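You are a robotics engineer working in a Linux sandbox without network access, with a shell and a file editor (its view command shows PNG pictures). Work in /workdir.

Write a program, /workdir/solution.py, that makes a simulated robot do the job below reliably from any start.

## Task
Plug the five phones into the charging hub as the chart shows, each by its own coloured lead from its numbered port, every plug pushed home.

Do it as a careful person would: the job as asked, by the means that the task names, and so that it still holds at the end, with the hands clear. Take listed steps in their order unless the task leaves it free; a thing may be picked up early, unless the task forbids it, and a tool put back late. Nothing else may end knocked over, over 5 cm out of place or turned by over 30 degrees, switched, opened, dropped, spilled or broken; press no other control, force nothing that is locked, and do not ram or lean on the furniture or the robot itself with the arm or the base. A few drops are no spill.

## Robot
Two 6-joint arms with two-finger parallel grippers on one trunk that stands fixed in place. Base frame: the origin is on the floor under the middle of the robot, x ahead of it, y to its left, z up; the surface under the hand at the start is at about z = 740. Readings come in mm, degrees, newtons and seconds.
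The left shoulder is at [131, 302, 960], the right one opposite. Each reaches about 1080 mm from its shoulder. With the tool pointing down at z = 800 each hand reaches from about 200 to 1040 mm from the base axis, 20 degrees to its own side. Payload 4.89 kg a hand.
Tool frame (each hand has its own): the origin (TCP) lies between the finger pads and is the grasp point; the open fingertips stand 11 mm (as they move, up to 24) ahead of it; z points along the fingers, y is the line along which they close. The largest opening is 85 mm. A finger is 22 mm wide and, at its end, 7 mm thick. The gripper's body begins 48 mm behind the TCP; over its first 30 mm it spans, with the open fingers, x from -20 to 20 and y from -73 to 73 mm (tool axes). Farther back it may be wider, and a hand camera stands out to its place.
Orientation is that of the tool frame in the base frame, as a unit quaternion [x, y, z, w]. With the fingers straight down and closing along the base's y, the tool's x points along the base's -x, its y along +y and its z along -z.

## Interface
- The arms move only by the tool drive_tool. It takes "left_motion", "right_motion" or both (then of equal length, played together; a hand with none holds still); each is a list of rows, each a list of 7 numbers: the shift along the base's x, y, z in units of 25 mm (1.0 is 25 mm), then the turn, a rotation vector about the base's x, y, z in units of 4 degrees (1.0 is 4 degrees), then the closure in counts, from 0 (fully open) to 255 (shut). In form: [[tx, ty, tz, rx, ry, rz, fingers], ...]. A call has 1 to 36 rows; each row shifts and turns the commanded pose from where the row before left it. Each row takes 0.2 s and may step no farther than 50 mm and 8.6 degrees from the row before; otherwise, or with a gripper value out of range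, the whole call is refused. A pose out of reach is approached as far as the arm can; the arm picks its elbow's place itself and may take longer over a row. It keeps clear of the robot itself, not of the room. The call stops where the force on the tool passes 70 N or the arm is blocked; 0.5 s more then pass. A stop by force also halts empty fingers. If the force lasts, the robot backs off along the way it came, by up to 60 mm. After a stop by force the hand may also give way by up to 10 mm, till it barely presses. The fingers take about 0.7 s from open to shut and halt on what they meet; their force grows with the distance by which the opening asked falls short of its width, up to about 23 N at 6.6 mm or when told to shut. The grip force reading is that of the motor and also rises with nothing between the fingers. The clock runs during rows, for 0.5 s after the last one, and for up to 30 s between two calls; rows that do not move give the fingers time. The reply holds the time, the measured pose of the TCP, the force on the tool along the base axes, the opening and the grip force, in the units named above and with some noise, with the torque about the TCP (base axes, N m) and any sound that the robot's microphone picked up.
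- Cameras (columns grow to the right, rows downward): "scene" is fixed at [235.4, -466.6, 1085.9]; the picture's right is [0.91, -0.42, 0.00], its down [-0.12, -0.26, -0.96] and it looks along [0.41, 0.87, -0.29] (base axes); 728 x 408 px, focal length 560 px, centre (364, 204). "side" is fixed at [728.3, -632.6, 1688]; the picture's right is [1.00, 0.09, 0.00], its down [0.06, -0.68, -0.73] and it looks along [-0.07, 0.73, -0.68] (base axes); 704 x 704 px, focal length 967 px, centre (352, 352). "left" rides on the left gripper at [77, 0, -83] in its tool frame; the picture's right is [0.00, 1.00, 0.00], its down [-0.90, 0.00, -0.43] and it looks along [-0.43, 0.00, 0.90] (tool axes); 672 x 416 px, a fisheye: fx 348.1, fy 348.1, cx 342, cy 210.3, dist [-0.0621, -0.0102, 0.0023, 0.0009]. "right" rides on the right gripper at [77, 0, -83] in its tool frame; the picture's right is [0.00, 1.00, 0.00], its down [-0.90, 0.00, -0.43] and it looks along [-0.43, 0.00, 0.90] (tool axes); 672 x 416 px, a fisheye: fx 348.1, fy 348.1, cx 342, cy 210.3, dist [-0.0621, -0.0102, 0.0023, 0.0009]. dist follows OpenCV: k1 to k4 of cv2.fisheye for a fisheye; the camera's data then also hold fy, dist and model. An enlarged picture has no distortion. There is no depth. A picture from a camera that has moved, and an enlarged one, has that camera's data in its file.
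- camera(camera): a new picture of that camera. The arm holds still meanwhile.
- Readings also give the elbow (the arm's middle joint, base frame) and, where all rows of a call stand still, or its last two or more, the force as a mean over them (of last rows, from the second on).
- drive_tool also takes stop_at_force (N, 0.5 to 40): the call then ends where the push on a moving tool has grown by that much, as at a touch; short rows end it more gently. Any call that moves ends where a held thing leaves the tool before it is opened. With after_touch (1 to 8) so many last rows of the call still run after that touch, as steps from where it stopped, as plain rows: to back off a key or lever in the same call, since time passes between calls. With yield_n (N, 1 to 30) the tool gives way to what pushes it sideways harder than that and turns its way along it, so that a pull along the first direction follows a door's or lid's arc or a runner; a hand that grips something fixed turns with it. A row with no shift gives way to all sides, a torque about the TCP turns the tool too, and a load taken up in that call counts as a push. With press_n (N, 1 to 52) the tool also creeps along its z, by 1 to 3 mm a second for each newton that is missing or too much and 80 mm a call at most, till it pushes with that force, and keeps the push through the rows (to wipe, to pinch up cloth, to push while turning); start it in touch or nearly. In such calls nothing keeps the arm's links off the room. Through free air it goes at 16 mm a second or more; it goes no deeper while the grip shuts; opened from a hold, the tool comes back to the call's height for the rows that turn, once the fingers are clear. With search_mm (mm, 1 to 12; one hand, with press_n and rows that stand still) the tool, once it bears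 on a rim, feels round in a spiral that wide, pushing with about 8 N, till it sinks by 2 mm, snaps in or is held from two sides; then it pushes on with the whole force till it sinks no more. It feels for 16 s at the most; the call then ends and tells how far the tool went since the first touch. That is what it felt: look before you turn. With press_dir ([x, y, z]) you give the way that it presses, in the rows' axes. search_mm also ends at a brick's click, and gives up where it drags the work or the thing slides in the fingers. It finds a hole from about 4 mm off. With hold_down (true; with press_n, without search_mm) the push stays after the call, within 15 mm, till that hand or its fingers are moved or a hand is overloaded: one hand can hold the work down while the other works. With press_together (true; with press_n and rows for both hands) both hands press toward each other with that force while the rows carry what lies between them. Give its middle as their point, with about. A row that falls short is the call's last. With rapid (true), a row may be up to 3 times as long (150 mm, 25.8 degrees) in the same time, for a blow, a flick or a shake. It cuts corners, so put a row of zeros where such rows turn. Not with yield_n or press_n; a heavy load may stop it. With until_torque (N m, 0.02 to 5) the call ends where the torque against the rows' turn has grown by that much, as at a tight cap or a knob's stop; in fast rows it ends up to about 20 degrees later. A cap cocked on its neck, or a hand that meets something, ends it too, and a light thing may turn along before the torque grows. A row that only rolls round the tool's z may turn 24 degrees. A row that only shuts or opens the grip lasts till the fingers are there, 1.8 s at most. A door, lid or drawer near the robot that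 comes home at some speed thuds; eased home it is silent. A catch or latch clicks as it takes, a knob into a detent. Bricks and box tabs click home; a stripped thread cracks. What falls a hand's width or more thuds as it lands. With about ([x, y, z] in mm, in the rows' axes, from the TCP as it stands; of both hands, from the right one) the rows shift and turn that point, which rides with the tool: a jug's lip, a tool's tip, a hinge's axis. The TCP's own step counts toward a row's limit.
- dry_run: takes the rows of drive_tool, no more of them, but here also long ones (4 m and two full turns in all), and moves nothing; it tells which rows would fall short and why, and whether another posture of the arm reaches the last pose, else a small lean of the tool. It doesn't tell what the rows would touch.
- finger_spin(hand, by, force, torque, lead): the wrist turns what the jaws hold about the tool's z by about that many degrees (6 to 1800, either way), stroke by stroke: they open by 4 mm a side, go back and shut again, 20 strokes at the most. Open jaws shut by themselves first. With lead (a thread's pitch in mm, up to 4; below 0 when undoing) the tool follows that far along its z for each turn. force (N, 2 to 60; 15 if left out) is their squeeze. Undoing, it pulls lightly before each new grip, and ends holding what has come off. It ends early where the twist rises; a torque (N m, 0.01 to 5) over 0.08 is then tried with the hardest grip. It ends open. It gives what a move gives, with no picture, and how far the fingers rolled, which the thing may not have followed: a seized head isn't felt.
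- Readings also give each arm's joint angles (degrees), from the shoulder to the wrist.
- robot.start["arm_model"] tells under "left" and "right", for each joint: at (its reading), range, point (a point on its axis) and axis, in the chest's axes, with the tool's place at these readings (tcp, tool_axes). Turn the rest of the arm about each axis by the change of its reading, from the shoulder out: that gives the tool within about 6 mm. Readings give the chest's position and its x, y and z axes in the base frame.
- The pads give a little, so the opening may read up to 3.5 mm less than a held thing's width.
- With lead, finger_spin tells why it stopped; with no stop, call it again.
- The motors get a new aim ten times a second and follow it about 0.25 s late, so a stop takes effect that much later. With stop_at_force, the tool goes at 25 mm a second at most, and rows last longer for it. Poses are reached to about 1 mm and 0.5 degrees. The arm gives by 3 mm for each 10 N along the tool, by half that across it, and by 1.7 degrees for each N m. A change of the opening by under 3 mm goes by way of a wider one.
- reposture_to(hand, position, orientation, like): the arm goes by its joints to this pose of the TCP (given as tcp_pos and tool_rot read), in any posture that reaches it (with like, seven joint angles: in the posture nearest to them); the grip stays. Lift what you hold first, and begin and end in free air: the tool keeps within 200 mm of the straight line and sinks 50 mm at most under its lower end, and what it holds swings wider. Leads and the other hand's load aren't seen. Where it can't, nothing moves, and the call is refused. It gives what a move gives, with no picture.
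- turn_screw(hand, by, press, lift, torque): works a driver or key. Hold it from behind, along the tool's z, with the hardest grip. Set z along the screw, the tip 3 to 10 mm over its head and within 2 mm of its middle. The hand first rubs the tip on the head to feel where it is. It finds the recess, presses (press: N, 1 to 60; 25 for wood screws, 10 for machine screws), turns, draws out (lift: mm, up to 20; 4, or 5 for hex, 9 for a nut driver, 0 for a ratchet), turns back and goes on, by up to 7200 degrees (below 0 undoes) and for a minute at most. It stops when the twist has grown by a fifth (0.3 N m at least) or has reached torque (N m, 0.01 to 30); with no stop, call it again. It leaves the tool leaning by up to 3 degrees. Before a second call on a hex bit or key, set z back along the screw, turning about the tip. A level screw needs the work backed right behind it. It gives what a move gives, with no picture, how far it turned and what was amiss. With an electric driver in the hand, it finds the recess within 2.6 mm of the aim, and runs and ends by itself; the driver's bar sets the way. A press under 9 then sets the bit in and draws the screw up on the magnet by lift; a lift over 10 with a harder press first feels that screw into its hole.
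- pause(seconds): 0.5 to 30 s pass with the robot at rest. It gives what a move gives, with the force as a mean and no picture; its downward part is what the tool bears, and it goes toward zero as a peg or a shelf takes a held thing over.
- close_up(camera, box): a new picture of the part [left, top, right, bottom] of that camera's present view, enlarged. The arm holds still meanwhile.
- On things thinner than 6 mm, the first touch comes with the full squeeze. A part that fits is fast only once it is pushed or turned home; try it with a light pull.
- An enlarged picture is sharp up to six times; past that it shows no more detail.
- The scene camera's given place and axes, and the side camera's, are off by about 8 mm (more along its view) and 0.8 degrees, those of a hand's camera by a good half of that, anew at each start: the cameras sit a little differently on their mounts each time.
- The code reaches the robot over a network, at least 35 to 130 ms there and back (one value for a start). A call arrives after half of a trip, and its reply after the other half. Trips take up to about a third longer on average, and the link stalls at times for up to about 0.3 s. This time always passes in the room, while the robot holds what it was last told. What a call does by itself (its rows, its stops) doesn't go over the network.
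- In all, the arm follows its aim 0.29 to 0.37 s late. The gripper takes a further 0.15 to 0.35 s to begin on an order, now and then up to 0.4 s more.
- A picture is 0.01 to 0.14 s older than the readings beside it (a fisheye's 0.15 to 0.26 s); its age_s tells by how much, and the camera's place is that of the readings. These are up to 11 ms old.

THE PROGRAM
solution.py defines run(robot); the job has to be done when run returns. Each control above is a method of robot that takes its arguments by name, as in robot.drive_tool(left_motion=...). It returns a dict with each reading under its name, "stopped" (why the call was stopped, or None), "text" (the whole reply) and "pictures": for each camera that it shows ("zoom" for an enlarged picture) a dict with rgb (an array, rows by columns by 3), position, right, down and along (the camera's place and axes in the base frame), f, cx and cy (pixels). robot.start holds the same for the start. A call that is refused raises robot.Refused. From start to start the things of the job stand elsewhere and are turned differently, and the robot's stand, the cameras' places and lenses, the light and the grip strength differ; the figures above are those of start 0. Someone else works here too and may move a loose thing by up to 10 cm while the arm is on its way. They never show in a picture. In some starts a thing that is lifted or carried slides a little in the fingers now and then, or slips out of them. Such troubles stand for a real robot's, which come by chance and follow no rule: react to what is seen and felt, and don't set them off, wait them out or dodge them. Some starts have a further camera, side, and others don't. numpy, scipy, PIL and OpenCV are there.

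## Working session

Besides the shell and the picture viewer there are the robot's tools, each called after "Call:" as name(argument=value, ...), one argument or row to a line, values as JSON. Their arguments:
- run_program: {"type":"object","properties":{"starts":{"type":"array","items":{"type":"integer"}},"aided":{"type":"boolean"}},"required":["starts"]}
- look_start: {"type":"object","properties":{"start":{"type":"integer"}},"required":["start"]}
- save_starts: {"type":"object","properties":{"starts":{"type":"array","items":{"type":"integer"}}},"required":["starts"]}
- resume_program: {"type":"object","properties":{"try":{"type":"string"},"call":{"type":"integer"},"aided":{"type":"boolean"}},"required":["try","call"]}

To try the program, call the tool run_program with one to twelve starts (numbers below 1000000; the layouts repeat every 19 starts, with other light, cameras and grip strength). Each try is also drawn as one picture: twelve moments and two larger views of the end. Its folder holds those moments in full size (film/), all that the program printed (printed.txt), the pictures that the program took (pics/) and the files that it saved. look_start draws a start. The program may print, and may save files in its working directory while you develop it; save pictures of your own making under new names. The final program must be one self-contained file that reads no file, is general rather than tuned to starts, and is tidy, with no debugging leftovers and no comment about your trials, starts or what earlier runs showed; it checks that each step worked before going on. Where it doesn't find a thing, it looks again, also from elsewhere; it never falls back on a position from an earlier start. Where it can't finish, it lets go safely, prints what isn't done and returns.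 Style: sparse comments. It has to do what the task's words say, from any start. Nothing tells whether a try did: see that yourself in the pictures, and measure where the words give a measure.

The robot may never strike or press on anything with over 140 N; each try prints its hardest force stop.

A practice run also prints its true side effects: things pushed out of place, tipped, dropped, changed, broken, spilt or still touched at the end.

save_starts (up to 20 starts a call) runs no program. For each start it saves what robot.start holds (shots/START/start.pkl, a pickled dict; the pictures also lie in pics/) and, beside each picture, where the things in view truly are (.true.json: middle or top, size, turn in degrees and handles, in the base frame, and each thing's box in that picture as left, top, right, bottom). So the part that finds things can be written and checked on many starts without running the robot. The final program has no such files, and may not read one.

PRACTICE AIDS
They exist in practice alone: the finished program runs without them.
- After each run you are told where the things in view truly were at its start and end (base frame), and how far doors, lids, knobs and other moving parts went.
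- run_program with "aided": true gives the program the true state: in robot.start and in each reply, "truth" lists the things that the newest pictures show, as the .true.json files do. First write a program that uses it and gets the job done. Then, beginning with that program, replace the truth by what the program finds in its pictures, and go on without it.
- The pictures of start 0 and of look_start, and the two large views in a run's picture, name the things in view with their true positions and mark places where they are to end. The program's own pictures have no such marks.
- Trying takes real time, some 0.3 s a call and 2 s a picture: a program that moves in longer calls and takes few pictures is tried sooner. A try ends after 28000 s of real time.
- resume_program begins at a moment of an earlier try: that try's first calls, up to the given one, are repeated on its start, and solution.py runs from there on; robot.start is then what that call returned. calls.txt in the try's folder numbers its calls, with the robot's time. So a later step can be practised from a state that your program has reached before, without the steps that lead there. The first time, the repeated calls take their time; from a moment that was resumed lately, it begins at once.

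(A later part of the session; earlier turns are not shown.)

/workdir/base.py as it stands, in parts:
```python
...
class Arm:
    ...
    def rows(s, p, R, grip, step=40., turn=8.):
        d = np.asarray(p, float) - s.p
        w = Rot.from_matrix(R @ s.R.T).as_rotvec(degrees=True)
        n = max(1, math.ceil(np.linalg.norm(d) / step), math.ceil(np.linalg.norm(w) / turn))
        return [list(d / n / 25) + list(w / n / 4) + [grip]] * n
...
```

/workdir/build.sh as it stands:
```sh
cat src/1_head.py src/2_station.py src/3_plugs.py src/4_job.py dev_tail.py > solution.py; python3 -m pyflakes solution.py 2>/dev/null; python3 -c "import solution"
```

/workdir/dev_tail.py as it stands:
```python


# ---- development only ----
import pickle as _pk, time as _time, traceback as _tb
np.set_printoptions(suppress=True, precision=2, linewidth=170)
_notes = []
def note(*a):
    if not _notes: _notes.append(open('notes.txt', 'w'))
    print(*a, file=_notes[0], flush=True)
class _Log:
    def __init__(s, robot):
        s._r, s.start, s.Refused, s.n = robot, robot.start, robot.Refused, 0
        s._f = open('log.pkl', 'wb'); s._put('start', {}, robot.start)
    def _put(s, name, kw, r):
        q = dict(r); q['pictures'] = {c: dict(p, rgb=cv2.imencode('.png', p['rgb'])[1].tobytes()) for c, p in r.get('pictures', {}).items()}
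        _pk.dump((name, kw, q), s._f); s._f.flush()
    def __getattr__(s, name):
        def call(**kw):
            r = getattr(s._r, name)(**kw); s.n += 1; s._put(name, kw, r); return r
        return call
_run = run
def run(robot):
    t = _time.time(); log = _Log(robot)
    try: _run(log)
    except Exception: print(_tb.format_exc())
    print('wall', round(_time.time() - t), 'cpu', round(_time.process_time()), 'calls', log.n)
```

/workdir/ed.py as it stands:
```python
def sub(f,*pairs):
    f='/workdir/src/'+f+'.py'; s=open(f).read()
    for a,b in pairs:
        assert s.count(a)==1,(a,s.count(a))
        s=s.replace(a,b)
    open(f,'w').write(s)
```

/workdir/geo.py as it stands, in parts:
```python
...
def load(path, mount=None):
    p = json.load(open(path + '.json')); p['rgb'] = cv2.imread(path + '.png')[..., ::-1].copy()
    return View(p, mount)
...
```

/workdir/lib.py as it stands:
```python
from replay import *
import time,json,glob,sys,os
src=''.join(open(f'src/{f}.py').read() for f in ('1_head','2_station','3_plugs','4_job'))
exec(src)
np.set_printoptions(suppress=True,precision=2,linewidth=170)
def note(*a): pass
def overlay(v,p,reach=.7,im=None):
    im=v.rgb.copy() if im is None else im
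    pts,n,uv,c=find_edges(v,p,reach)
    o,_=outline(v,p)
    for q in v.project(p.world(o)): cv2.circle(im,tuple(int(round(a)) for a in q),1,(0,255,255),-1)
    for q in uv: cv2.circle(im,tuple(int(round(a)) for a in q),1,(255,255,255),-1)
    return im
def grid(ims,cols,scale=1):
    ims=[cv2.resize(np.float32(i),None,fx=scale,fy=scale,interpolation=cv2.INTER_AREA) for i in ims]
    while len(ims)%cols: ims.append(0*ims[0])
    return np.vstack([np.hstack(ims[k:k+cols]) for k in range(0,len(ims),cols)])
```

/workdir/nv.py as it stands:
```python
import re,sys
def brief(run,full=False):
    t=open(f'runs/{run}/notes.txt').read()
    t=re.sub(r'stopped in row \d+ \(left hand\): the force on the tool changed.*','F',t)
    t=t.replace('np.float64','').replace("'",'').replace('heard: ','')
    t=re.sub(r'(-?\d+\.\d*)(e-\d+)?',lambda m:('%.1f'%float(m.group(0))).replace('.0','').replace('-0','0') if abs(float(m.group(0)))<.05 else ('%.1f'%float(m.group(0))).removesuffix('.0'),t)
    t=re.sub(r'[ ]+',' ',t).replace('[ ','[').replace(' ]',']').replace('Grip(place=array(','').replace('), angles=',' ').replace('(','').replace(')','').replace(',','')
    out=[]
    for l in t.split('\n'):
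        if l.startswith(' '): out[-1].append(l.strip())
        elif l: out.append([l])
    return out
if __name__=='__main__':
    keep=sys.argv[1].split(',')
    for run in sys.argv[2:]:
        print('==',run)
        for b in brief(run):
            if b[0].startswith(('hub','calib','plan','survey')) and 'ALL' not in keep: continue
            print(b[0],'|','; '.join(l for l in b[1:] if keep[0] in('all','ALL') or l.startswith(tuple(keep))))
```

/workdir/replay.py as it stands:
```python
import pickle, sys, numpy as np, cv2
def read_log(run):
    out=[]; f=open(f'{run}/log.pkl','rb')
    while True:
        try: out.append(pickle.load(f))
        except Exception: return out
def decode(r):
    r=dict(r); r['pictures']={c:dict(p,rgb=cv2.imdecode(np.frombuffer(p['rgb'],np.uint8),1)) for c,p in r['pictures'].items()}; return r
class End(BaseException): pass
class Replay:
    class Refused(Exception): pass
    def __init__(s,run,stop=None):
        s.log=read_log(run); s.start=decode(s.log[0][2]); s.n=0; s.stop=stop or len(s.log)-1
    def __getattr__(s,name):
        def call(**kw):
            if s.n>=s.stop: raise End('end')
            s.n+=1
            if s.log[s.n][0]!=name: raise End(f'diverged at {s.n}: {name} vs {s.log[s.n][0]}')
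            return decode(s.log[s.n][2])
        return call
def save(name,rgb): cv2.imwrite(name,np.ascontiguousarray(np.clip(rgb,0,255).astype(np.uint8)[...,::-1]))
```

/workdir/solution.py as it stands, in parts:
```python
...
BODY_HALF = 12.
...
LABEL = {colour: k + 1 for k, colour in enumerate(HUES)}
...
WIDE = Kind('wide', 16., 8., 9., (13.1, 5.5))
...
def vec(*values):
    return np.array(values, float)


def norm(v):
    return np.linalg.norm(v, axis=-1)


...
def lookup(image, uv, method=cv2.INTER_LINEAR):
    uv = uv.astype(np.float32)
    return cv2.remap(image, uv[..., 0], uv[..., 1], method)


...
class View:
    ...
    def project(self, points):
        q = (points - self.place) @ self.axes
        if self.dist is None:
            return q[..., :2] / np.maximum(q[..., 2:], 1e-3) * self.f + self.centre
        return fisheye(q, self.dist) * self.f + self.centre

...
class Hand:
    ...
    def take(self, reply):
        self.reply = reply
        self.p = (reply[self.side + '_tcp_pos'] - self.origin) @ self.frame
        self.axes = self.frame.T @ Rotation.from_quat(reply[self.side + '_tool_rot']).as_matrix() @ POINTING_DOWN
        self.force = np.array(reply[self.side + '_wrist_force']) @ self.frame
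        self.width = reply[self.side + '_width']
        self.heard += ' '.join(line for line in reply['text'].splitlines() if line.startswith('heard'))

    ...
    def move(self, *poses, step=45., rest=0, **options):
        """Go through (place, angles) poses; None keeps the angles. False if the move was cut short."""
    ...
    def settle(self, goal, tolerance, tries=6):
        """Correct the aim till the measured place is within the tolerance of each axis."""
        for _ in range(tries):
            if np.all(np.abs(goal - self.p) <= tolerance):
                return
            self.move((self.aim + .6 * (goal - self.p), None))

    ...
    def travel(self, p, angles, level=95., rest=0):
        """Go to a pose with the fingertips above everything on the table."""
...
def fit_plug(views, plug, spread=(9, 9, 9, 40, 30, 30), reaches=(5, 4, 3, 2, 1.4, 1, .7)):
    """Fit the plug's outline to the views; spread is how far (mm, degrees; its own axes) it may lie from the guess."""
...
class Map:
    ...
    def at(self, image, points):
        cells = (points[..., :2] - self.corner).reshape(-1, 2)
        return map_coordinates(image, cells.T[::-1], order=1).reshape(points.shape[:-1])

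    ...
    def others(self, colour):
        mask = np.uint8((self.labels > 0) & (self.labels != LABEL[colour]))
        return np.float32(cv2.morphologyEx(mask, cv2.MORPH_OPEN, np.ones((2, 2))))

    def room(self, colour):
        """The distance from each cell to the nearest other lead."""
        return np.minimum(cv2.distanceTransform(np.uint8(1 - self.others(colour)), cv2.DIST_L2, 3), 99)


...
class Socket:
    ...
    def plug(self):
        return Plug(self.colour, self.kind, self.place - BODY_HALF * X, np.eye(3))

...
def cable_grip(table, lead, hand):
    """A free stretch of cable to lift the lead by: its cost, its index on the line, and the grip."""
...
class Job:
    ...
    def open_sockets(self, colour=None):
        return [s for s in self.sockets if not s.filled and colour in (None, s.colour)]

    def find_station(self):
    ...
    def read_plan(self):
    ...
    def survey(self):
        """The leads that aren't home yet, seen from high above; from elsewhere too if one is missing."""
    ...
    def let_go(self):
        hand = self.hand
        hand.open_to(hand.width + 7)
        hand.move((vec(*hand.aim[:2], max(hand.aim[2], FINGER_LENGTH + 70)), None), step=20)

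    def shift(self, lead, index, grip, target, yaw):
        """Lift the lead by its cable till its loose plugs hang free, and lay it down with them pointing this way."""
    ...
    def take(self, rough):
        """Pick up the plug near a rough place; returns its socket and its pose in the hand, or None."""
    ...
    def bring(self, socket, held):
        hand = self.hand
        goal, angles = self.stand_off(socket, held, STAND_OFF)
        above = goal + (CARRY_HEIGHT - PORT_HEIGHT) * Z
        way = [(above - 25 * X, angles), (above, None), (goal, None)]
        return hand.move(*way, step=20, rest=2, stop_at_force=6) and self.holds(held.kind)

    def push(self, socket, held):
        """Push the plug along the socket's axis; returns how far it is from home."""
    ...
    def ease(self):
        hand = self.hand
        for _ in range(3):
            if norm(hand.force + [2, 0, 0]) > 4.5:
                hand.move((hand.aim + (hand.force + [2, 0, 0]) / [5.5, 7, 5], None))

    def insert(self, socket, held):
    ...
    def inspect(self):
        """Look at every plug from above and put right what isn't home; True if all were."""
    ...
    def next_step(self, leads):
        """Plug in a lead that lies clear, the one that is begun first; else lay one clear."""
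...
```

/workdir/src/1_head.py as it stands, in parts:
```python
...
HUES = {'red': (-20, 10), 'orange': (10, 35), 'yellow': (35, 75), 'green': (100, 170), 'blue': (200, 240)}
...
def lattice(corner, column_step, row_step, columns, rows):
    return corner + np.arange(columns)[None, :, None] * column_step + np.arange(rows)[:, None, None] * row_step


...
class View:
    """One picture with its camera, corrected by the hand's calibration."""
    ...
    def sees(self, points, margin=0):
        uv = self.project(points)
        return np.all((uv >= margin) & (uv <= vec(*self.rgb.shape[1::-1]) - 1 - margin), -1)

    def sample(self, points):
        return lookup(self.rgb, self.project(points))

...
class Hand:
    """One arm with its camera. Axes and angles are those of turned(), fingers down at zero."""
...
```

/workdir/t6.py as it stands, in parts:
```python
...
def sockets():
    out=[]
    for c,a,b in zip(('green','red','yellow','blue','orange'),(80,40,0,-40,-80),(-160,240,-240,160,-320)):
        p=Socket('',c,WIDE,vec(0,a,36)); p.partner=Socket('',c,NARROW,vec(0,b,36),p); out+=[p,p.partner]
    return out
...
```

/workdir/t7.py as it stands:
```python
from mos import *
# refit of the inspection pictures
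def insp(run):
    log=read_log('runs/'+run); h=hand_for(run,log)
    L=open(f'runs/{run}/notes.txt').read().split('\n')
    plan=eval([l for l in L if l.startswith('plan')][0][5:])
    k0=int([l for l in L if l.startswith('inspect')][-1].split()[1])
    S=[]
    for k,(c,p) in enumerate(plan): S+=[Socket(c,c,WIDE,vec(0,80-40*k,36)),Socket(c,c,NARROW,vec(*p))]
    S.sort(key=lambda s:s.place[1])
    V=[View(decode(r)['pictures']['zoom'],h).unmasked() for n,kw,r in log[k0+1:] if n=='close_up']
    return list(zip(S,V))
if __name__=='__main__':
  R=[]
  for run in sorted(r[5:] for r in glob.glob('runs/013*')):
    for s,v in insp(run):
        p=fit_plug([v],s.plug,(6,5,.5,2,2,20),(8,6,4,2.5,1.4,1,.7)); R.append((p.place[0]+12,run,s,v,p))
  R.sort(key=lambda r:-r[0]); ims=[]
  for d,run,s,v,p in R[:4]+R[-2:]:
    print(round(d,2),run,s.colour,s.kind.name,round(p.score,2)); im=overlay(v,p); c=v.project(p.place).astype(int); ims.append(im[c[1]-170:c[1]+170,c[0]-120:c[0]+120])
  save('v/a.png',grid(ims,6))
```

View /workdir/v/a.png

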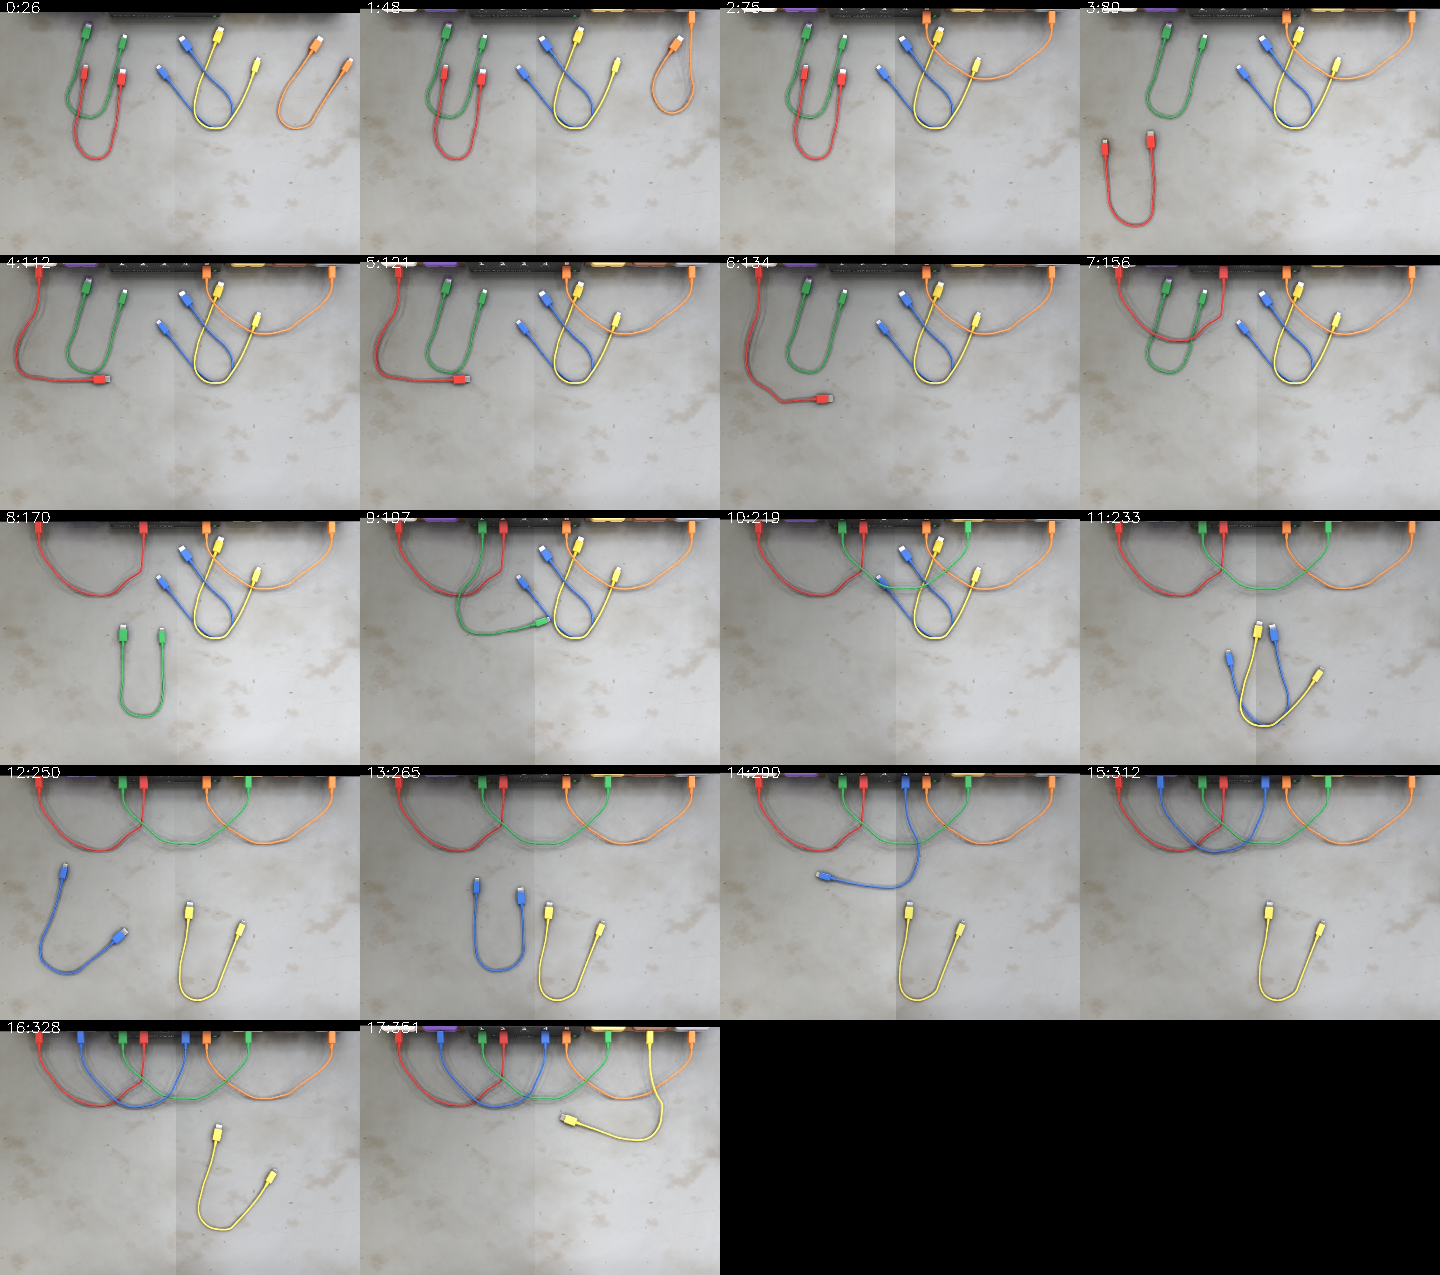

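```bash
cd /workdir; python3 - <<'E'
from ed import sub
sub('3_plugs',("    gripped: bool = False\n","    gripped: bool = False\n    seated: bool = False\n"),
('''        kept.append((points[keep]''','''        if plug.seated:  # and so does the face around the socket
            keep &= points[:, 0] < BODY_HALF - 4
        kept.append((points[keep]'''),
("(-1.5, -4, -6.5)","(-3, -5, -7)"),
('''        self.labels = np.max([lookup(view.labels, view.project(points), cv2.INTER_NEAREST) for view in views], 0)
''','''        self.labels = np.max([view.label_at(points) for view in views], 0)
        self.lines = {}
'''),
('''        return np.float32(cv2.morphologyEx(mask, cv2.MORPH_OPEN, np.ones((2, 2))))
''','''        mask = cv2.morphologyEx(mask, cv2.MORPH_OPEN, np.ones((2, 2)))
        hidden = [np.int32(line - self.corner + .5) for other, line in self.lines.items() if other != colour]
        return np.float32(cv2.polylines(mask, hidden, False, 1, 2))
'''),
('''    def room(self, colour):
        """The distance from each cell to the nearest other lead."""
        return np.minimum(cv2.distanceTransform(np.uint8(1 - self.others(colour)), cv2.DIST_L2, 3), 99)
''','''    def room(self, colour, points):
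        """The distance from each point to the nearest other lead."""
        distances = cv2.distanceTransform(np.uint8(1 - self.others(colour)), cv2.DIST_L2, 3)
        return np.minimum(self.at(distances, points), 99)
'''),
("[lookup(view.labels, view.project(patch), cv2.INTER_NEAREST) == LABEL[rough.colour] for view in views]","[view.label_at(patch) == LABEL[rough.colour] for view in views]"))
sub('1_head',('''    def unmasked''','''    def label_at(self, points):
        return lookup(self.labels, self.project(points), cv2.INTER_NEAREST)

    def unmasked'''))
sub('4_job',("    room: np.ndarray\n",""),(", line[::-1], table.room(colour))",", line[::-1])"),(", line, table.room(colour))",", line)"),
("table.at(lead.room, along)","table.room(lead.colour, along)"),("table.at(lead.room, plug.world","table.room(lead.colour, plug.world"),
("table.at(lead.room, targets","table.room(lead.colour, targets"),("self.table.at(self.table.room(colour), spots)","self.table.room(colour, spots)"),
('''    seen = [lookup(view.labels, view.project(patch), cv2.INTER_NEAREST) == LABEL[socket.colour] for view in views]
    return np.max(seen, 0).mean() > .15
''','''    return np.max([view.label_at(patch) == LABEL[socket.colour] for view in views], 0).mean() > .15
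'''),
('''        return [lead for lead in leads if lead]
''','''        self.table.lines = {lead.colour: lead.line for lead in leads if lead}
        return [lead for lead in leads if lead]
'''),
("fit_plug([view.unmasked()], socket.plug, (6","fit_plug([view.unmasked()], replace(socket.plug, seated=True), (6"),
('''        if norm(hand.p - goal) > 5 or hand.p[2] > goal[2] + 2.2:
            return False
        if not hand.reply['stopped']:
            hand.settle(goal, (1.2, 1.2, .9), 3)
''','''        if not hand.reply['stopped'] and norm(hand.force) < 3:
            hand.settle(goal, (1.2, 1.2, .9), 3)
        if norm(hand.p - goal) > 5 or hand.p[2] > goal[2] + 2.2:
            return False
'''))
E
sh build.sh; cat > t8.py <<'E'
from t7 import *
R=[]
for run in sorted(r[5:] for r in glob.glob('runs/013*')):
    for s,v in insp(run):
        p=fit_plug([v],replace(s.plug,seated=True),(6,5,.5,2,2,20),(8,6,4,2.5,1.4,1,.7))
        q=fit_plug([v],replace(s.plug,seated=True,place=s.plug.place+[5,2,0]),(6,5,.5,2,2,20),(8,6,4,2.5,1.4,1,.7))
        R.append((s.kind is WIDE,p.place[0]+12,p.yaw,p.score,q.place[0]-p.place[0],q.score))
R=np.array(R)
for w in(1,0): print(np.percentile(R[R[:,0]==w,1:],[0,5,50,95,100],0))
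E
python3 t8.py
cat > exp_latch.py <<'E'

def run(robot):
    job = Job(robot); hand = job.hand
    job.find_station(); job.read_plan()
    red = lambda: [l for l in job.survey() if l.colour == 'red'][0]
    lead = red()
    _, index, grip = cable_grip(job.table, lead, hand)
    lead.sockets = lead.sockets[::-1]
    job.shift(lead, index, grip, vec(-380, 170, 0), 0)
    lead = red()
    note('flipped', [(s.kind.name, p.place, p.yaw) for s, p in zip(lead.sockets, lead.plugs)])
    rough = [p for s, p in zip(lead.sockets, lead.plugs) if s.kind is WIDE][0]
    socket, held = job.take(rough)
    job.bring(socket, held); note('insert', job.insert(socket, held))
    for steps in (3, 7, 10, 16):
        hand.heard = ''
        for _ in range(steps):
            hand.move((hand.aim - 1 * X, None), rest=3); note('pull', hand.p - socket.place, hand.force, hand.heard)
        job.push(socket, held); job.ease()
    job.let_go()
    note('inspect'); socket.filled = True; job.inspect()
    while job.open_sockets('red') and sum(job.setbacks.values()) < 3: job.next_step([red()])
    job.inspect()
    hand.travel(vec(-250, 0, 300), (0, 0, 0))
E
cat src/[1-4]*.py exp_latch.py dev_tail.py > solution.py; python3 -c "import solution"
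```

```text
[[-0.09 -0.15  0.96 -0.01  0.96]
 [-0.05 -0.13  0.96 -0.01  0.96]
 [ 0.48  0.05  0.98  0.    0.98]
 [ 1.09  0.21  0.99  0.01  0.99]
 [ 1.44  0.24  0.99  0.02  0.99]]
[[-0.02 -0.42  0.9  -0.01  0.9 ]
 [ 0.24 -0.4   0.95 -0.    0.95]
 [ 0.92 -0.12  0.98  0.01  0.98]
 [ 2.23  0.2   0.99  0.01  0.99]
 [ 2.39  0.3   0.99  0.02  0.99]]
```

Call:
run_program(
  starts=[0],
)

```text
start 0: the program ran to its end; ended at 314 s after 153 calls; force stops 0; side effects: none; picture: runs/014_start0/film.png
truly, at the start (base frame, mm): red charging lead middle [545.0, 560.0, 742.0]; wide red plug middle [648.0, 531.0, 744.0], turned -85.0 degrees; narrow red plug middle [640.0, 606.0, 744.0], turned -85.0 degrees; green charging lead middle [531.0, 329.0, 742.0]; wide green plug middle [627.0, 375.0, 744.0], turned -86.0 degrees; narrow green plug middle [634.0, 299.0, 744.0], turned -86.0 degrees; blue charging lead middle [554.0, 290.0, 743.0]; wide blue plug middle [656.0, 259.0, 744.0], turned -86.0 degrees; narrow blue plug middle [650.0, 335.0, 744.0], turned -86.0 degrees; yellow charging lead middle [450.0, 245.0, 744.0]; wide yellow plug middle [535.0, 303.0, 745.0], turned -78.0 degrees; narrow yellow plug middle [558.0, 235.0, 744.0], turned -78.0 degrees; orange charging lead middle [547.0, -23.0, 742.0]; wide orange plug middle [619.0, 39.0, 744.0], turned -56.0 degrees; narrow orange plug middle [660.0, -25.0, 744.0], turned -56.0 degrees; spray pump middle [520.0, -80.0, 784.0], turned -90.0 degrees
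truly, at the end (base frame, mm): red charging lead middle [635.0, 491.0, 771.0]; wide red plug middle [712.0, 385.0, 776.0], turned 89.0 degrees; narrow red plug middle [711.0, 585.0, 776.0], turned -90.0 degrees; green charging lead middle [531.0, 328.0, 742.0]; wide green plug middle [628.0, 372.0, 744.0], turned -84.0 degrees; narrow green plug middle [634.0, 299.0, 744.0], turned -86.0 degrees; blue charging lead middle [554.0, 290.0, 743.0]; wide blue plug middle [656.0, 259.0, 744.0], turned -86.0 degrees; narrow blue plug middle [650.0, 335.0, 744.0], turned -86.0 degrees; yellow charging lead middle [450.0, 245.0, 744.0]; wide yellow plug middle [535.0, 303.0, 745.0], turned -78.0 degrees; narrow yellow plug middle [558.0, 235.0, 744.0], turned -78.0 degrees; orange charging lead middle [547.0, -23.0, 742.0]; wide orange plug middle [619.0, 39.0, 744.0], turned -56.0 degrees; narrow orange plug middle [660.0, -25.0, 744.0], turned -56.0 degrees; spray bottle middle [510.0, -253.0, 778.0], turned -90.0 degrees
wall 261 cpu 11 calls 153
```

```bash
cd /workdir; python3 nv.py all 014_start0 | sed -e 's/^pull/p/' | tr '\n' '~' | sed -e 's/ | ~p/;/g' | tr '~' '\n' | cut -c1-1100
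```

```text
== 014_start0
shift red 24 [-244.7 202.8 -0.3] 100 0 0 opening=20 [-380 170 0] 0 t 39.4 call 26 | down [-0.6 -0.8 -0.1] [0.2 -0.5 1.1] None; width 3.4; carried True [-380.9 170.3 32.8] 2.8 [0.3 0.3 -0.7] None
flipped [wide array[-225  217.1 4] 0 narrow array[-219  124 4] 0] | located wide [-223.5 218 3.7] [0.9 0.7 -2.7] 0.9; grip [-226.5 218  0] 0.9 0.7 0 opening=26.4; down [-0.4 -0.2 0.4] [-0.7 0.4 -0.4] None; width 16; guess [3.5 0.2 -21.1] [0.3 0.1 -2.8]; held [3.8 0.4 -21.1] [0 -0.5 -0.1] 0.9 w 16; held [1.6 0.6 -21.2] [-0.1 2.5 -0.1] 1 w 16; socket [0 0.3 0] 0.8; aligned [-0.1 -0.6 0.4]; pushed: short 0.9 [-13.4 -0.9 22.1] [-0.2 0.8 0.1] snap F
insert True; [-13.8 -0.9 21.8] [2.5 -1.3 2.7] ; [-13.8 -0.9 21.8] [4.3 -0.9 1] ; [-14.2 -0.9 21.9] [5.8 -2.1 -0.8]  | pushed: short -1.2 [-13.5 -0.8 22.2] [-1 1.1 -0.1] F
p [-13.8 -0.8 22] [0.8 -3.5 -0.4] ; [-13.8 -0.8 22] [1.8 -0.4 -0.2] ; [-14 -0.8 21.9] [5.1 -0.2 -1.3] ; [-14.5 -0.7 21.6] [7.8 -0.4 0.4] ; [-15.1 -0.8 21.7] [7.8 -0.8 -0.7] ; [-16.5 -0.2 21.7] [8.2 -1.7 -1.9] ; [-17.6 -0.5 21.3] [7.4 0.4 -2.3]  | pushed: short -1.2 [-13.5 -0.7 22] [-0.3 -0.2 -0.7] F
p [-13.6 -0.7 21.9] [-1.3 0 -0.3] ; [-13.7 -0.6 21.8] [2.5 -1.1 -0.7] ; [-13.9 -0.5 21.7] [4.9 -2.3 -1.4] ; [-14.9 -0.3 21.7] [7.5 -1.1 -0.8] ; [-15.1 -0.1 21.7] [7.4 -3.6 0.7] ; [-15.4 -0.2 21.7] [8.4 -1.3 1] ; [-17.1 -0.6 21.4] [7.7 -1.6 -0.4] ; [-17.4 -0.5 21.3] [8.6 -0.7 -0.4] ; [-21.2 0.2 21.5] [-0.8 0 0.5] pop; [-22.9 -0.4 21.3] [-0.1 0.5 0.3] pop | pushed: short -1 [-13.7 -0.5 22.2] [-1.2 0.5 2.6] snap F
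p [-14 -0.6 21.9] [-2 0 1.6] ; [-14.2 -0.7 21.9] [5 0.8 2.5] ; [-14.2 -0.6 21.6] [5.8 -0.2 2.5] ; [-14.9 -1.1 21.6] [8 1.4 -1.4] ; [-16 -0.9 21.6] [8.1 1.3 0.6] ; [-16.7 -1.1 21.2] [6.9 -1.6 -0.1] ; [-17.3 -0.8 21.7] [7.5 -0.4 -1.1] ; [-19.5 -1 21.5] [3.5 0.8 2] ; [-21.5 -0.9 21.4] [0.4 -0.9 3.9] pop; [-22.6 -0.8 21.3] [-0.2 -0.5 2.3] pop; [-23.7 -1.2 21.4] [-0.1 0 -0.4] pop; [-24.6 -0.8 21.4] [1.3 0 0] pop; [-25.5 -0.3 21.3] [0.1 -0.1 -0.5] pop; [-26.9 -1 21.4] [-0.4 0 -0.4] pop; [-28 -0.3 21.3] [0 -0.1 0] pop; [-28.3 -1.2 21.2] [-0.1 -0.2 -0.1] pop | pushed: short -1.2 [-13.5 -0.9 22.2] [-2.1 0.6 1.9] snap F
inspect | 
inspect 105 | seated the red lead in port 2 [0.1 -0.2 -0.1] [0 -0.2 0] 1
shift red 15 [-212.5 50.8 -0.3] -70 0 0 opening=20 [-160 95 0] 90 t 214.9 call 110 | down [-1.6 -1 1.9] [0.8 -0.4 0.8] None; width 3.2; carried True [-158.2 95.8 31.2] 2.9 [0.5 0.1 1] None
take red [-150 171.1 4] t 266.7 call 127 | located narrow [-148.8 171.7 4.4] [56.4 -0.5 -10.8] 0.9; grip [-150.5  169.2 0] 56.4 -0.4 0 opening=23.5; down [0 -0.3 -0.6] [-0.9 0.4 1.4] None; width 13.5; guess [2 0.1 -20.6] [-0.1 -0.6 -11]; held [2.5 0.8 -20.5] [-0.1 -0.1 -0.1] 0.7 w 13.5; held [1.7 0.9 -20.4] [0.1 -0.2 -0.2] 0.9 w 12.9; socket [-0.3 0.4 0] 0.7; aligned [0 0 -0.1]; pushed: short -1 [-12.8 -0.9 19.9] [-1.2 0.6 2.9] snap F; seated the red lead in its phone [0.8 -0.1 -0.1] [0.5 0.2 -0.3] 0.8
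inspect 148 | seated the red lead in port 2 [0 -0.1 0] [-0.5 -0.1 0] 1; seated the red lead in its phone [0.7 -0.5 0.1] [0.3 -0.1 -0.2] 1
```

Call:
save_starts(
  starts=[1000,1001,1002,1003,1004,1005,1006,1007,1008,1009,1010,1011,1012,1013,1014,1015,1016,1017,1018,1019],
)

```text
shots/1000: start.pkl, pics/000_scene.true.json, pics/000_right.true.json, pics/000_left.true.json, pics/000_side.true.json
shots/1001: start.pkl, pics/000_scene.true.json, pics/000_right.true.json, pics/000_left.true.json, pics/000_side.true.json
shots/1002: start.pkl, pics/000_scene.true.json, pics/000_right.true.json, pics/000_left.true.json, pics/000_side.true.json
shots/1003: start.pkl, pics/000_scene.true.json, pics/000_right.true.json, pics/000_left.true.json, pics/000_side.true.json
shots/1004: start.pkl, pics/000_scene.true.json, pics/000_right.true.json, pics/000_left.true.json, pics/000_side.true.json
shots/1005: start.pkl, pics/000_scene.true.json, pics/000_right.true.json, pics/000_left.true.json, pics/000_side.true.json
shots/1006: start.pkl, pics/000_scene.true.json, pics/000_right.true.json, pics/000_left.true.json, pics/000_side.true.json
shots/1007: start.pkl, pics/000_scene.true.json, pics/000_right.true.json, pics/000_left.true.json, pics/000_side.true.json
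shots/1008: start.pkl, pics/000_scene.true.json, pics/000_right.true.json, pics/000_left.true.json, pics/000_side.true.json
shots/1009: start.pkl, pics/000_scene.true.json, pics/000_right.true.json, pics/000_left.true.json, pics/000_side.true.json
shots/1010: start.pkl, pics/000_scene.true.json, pics/000_right.true.json, pics/000_left.true.json, pics/000_side.true.json
shots/1011: start.pkl, pics/000_scene.true.json, pics/000_right.true.json, pics/000_left.true.json, pics/000_side.true.json
shots/1012: start.pkl, pics/000_scene.true.json, pics/000_right.true.json, pics/000_left.true.json, pics/000_side.true.json
shots/1013: start.pkl, pics/000_scene.true.json, pics/000_right.true.json, pics/000_left.true.json, pics/000_side.true.json
shots/1014: start.pkl, pics/000_scene.true.json, pics/000_right.true.json, pics/000_left.true.json, pics/000_side.true.json
shots/1015: start.pkl, pics/000_scene.true.json, pics/000_right.true.json, pics/000_left.true.json, pics/000_side.true.json
shots/1016: start.pkl, pics/000_scene.true.json, pics/000_right.true.json, pics/000_left.true.json, pics/000_side.true.json
shots/1017: start.pkl, pics/000_scene.true.json, pics/000_right.true.json, pics/000_left.true.json, pics/000_side.true.json
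shots/1018: start.pkl, pics/000_scene.true.json, pics/000_right.true.json, pics/000_left.true.json, pics/000_side.true.json
shots/1019: start.pkl, pics/000_scene.true.json, pics/000_right.true.json, pics/000_left.true.json, pics/000_side.true.json
```

Call:
save_starts(
  starts=[2000,2001,2002,2003,2004,2005,2006,2007,2008,2009,2010,2011,2012,2013,2014,2015,2016,2017,2018,2019],
)

```text
shots/2000: start.pkl, pics/000_scene.true.json, pics/000_right.true.json, pics/000_left.true.json, pics/000_side.true.json
shots/2001: start.pkl, pics/000_scene.true.json, pics/000_right.true.json, pics/000_left.true.json, pics/000_side.true.json
shots/2002: start.pkl, pics/000_scene.true.json, pics/000_right.true.json, pics/000_left.true.json, pics/000_side.true.json
shots/2003: start.pkl, pics/000_scene.true.json, pics/000_right.true.json, pics/000_left.true.json, pics/000_side.true.json
shots/2004: start.pkl, pics/000_scene.true.json, pics/000_right.true.json, pics/000_left.true.json, pics/000_side.true.json
shots/2005: start.pkl, pics/000_scene.true.json, pics/000_right.true.json, pics/000_left.true.json, pics/000_side.true.json
shots/2006: start.pkl, pics/000_scene.true.json, pics/000_right.true.json, pics/000_left.true.json, pics/000_side.true.json
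shots/2007: start.pkl, pics/000_scene.true.json, pics/000_right.true.json, pics/000_left.true.json, pics/000_side.true.json
shots/2008: start.pkl, pics/000_scene.true.json, pics/000_right.true.json, pics/000_left.true.json, pics/000_side.true.json
shots/2009: start.pkl, pics/000_scene.true.json, pics/000_right.true.json, pics/000_left.true.json, pics/000_side.true.json
shots/2010: start.pkl, pics/000_scene.true.json, pics/000_right.true.json, pics/000_left.true.json, pics/000_side.true.json
shots/2011: start.pkl, pics/000_scene.true.json, pics/000_right.true.json, pics/000_left.true.json, pics/000_side.true.json
shots/2012: start.pkl, pics/000_scene.true.json, pics/000_right.true.json, pics/000_left.true.json, pics/000_side.true.json
shots/2013: start.pkl, pics/000_scene.true.json, pics/000_right.true.json, pics/000_left.true.json, pics/000_side.true.json
shots/2014: start.pkl, pics/000_scene.true.json, pics/000_right.true.json, pics/000_left.true.json, pics/000_side.true.json
shots/2015: start.pkl, pics/000_scene.true.json, pics/000_right.true.json, pics/000_left.true.json, pics/000_side.true.json
shots/2016: start.pkl, pics/000_scene.true.json, pics/000_right.true.json, pics/000_left.true.json, pics/000_side.true.json
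shots/2017: start.pkl, pics/000_scene.true.json, pics/000_right.true.json, pics/000_left.true.json, pics/000_side.true.json
shots/2018: start.pkl, pics/000_scene.true.json, pics/000_right.true.json, pics/000_left.true.json, pics/000_side.true.json
shots/2019: start.pkl, pics/000_scene.true.json, pics/000_right.true.json, pics/000_left.true.json, pics/000_side.true.json
```

```bash
cd /workdir; cat > t9.py <<'E'
from lib import *
import pickle
starts=sorted(int(d.split('/')[1]) for d in glob.glob('shots/*'))
ims=[];rows=[];H={c:[] for c in HUES}
for n in starts:
    st=pickle.load(open(f'shots/{n}/start.pkl','rb'))
    class R: start=st
    h=Hand(R,'left'); v=View(st['pictures']['left'],h)
    T=json.load(open(f'shots/{n}/pics/000_left.true.json'))
    P=lattice(vec(380,100,0),4*Y,4*X,120,60); m=v.sees(P); px=v.sample(P)[m]
    med=np.median(px,0); sat=1-px.min(1)/px.max(1)
    lab=v.label_at(P)[m]
    rows.append((n,*med,med[0]/med[1],med[2]/med[1],np.percentile(sat[lab==0],99),*st['left_tcp_pos'],*h.foot,'side' in st['pictures']))
    if n>=1000: ims.append(v.rgb[:,100:570])
R=np.array(rows)
print(np.percentile(R[:,1:],[0,10,50,90,100],0))
for k in(2,4,5,6): o=np.argsort(R[:,k]); print(k,R[o[:3],0],R[o[-3:],0])
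save('v/a.png',grid(ims,8,.38))
print(str(T)[:600])
E
python3 t9.py
```

```text
[[ 104.66  108.63  102.06    0.91    0.94    0.08  349.2   444.4   999.7    59.7   419.8   959.8     1.  ]
 [ 119.74  123.93  124.84    0.94    0.95    0.2   384.34  472.94 1013.88   59.88  419.9   959.9     1.  ]
 [ 138.02  145.44  144.17    0.97    1.      0.27  435.9   515.8  1053.5    60.    420.    960.      1.  ]
 [ 162.81  168.35  171.      1.      1.04    0.3   510.8   581.62 1099.3    60.1   420.12  960.1     1.  ]
 [ 207.69  212.44  216.22    1.03    1.14    0.31  559.    635.4  1106.     60.2   420.3   960.2     1.  ]]
2 [2014. 2019.   13.] [  11.   16. 1015.]
4 [2009. 2001. 2011.] [1010. 2014. 2005.]
5 [2005. 1010. 2014.] [1008. 1011. 2009.]
6 [2013.   18. 1006.] [2014. 2000.   15.]
{'time_s': 0.0, 'things': [{'name': 'red charging lead', 'centre': [580.0, 577.0, 742.0], 'corners': [[517.0, 563.0, 742.0], [653.0, 526.0, 744.0], [666.0, 601.0, 744.0], [529.0, 607.0, 742.0]], 'top_z': 745.0, 'box': [340, 122, 415, 232]}, {'name': 'wide red plug', 'centre': [673.0, 523.0, 744.0], 'size': [16.0, 8.0, 44.0], 'yaw': -100.0, 'tilt': 90, 'foot_top_z': [740.0, 748.0], 'box': [331, 224, 345, 252]}, {'name': 'narrow red plug', 'centre': [684.0, 598.0, 744.0], 'size': [12.0, 8.0, 42.0], 'yaw': -100.0, 'tilt': 90, 'foot_top_z': [740.0, 748.0], 'box': [385, 230, 397, 256]}, {'name': 'g
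```

View /workdir/v/a.png

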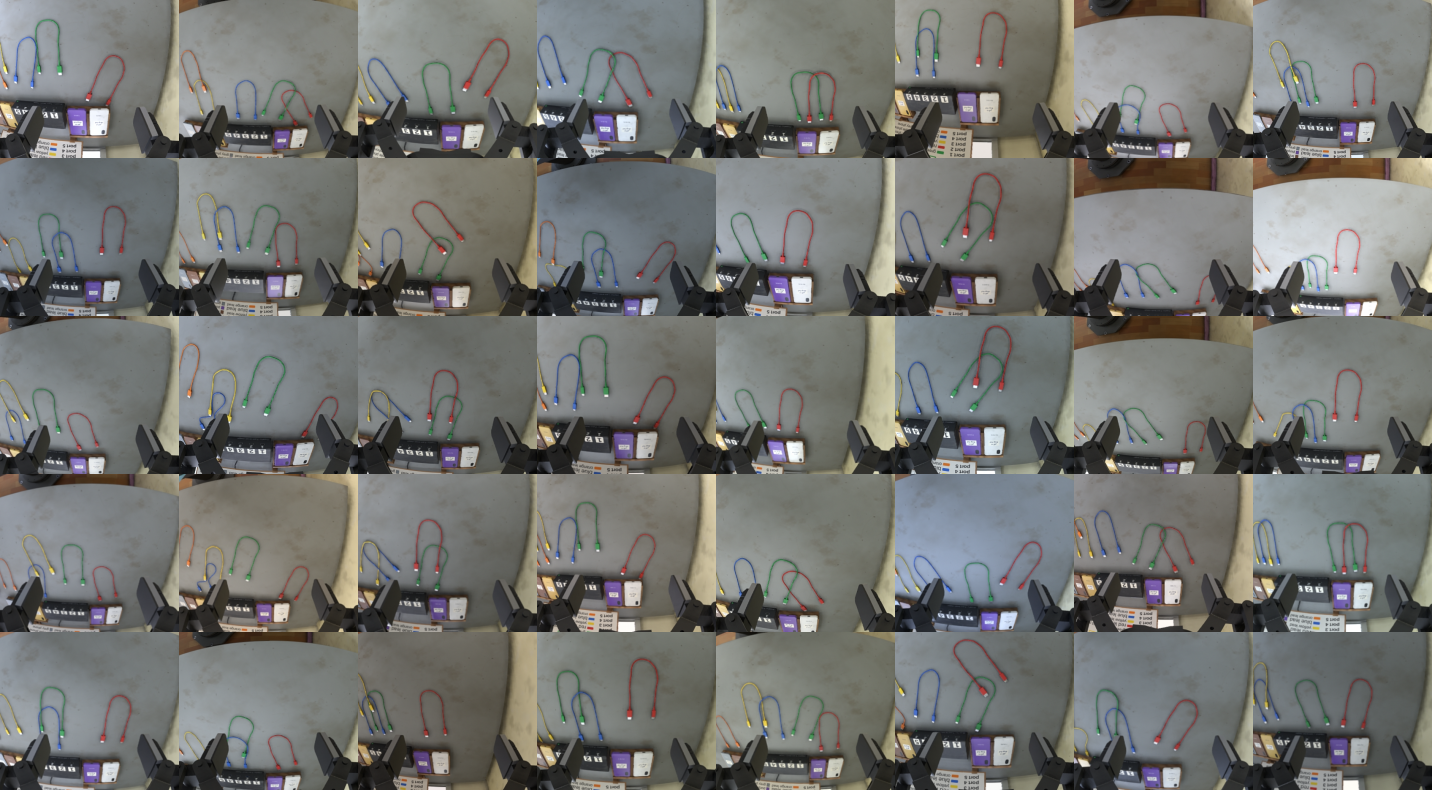

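```bash
cd /workdir; python3 nv.py all 010_start0 | grep "short 5.4" | cut -c1-900; grep -h "socket" runs/01[03]*/notes.txt | awk '{print $NF}' | sort -n | awk '{a[NR]=$1} END{print NR, a[1],a[3],a[6],a[10],a[20],a[int(NR/2)]}'; python3 - <<'E'
from mos import *
run='010_start0'; log=read_log('runs/'+run); ims=[]
for k in range(378,402):
    n,kw,r=log[k]
    if n=='close_up': ims.append(cv2.resize(decode(r)['pictures']['zoom']['rgb'],(360,360)))
save('v/a.png',grid(ims[:4],4))
E
```

```text
take green [-266 -96 4] t 703.3 call 370 | located narrow [-265.1 -94.9 3.5] [-129.6 0 -3.2] 0.8; grip [-264.1 -93.7 0] -129.6 0 0 opening=22.8; down [-0.3 -0.4 2.2] [-0.1 0.5 0] None; width 12.2; guess [1.9 0.1 -21] [0 -0.7 -3.6]; held [2.5 1.3 -21] [-0.3 -1.9 -0.1] 0.9 w 12.2; held [2.4 0.6 -21.1] [-0.1 -1.3 -0.1] 0.9 w 12.2; socket [-0.1 0.2 0] 0.7; aligned [-0.8 -0.4 -0.3]; pushed: short 5.4 [-20.3 -2.5 19.8] [-2.3 -0.2 0] F; held [2.6 0.8 -21.1] [-0.2 -1.3 -0.1] 0.9 w 12.2; socket [0.5 0.7 0] 0.6; aligned [-1.1 0.1 -0.2]; pushed: short -0.7 [-14.4 -1.2 21.2] [-1.4 -0.2 1.8] snap F; home? [0.6 0 0] [0.1 0.1 0] 0.7
141 -0.15 -0.0 0.38 0.53 0.61 0.72
```

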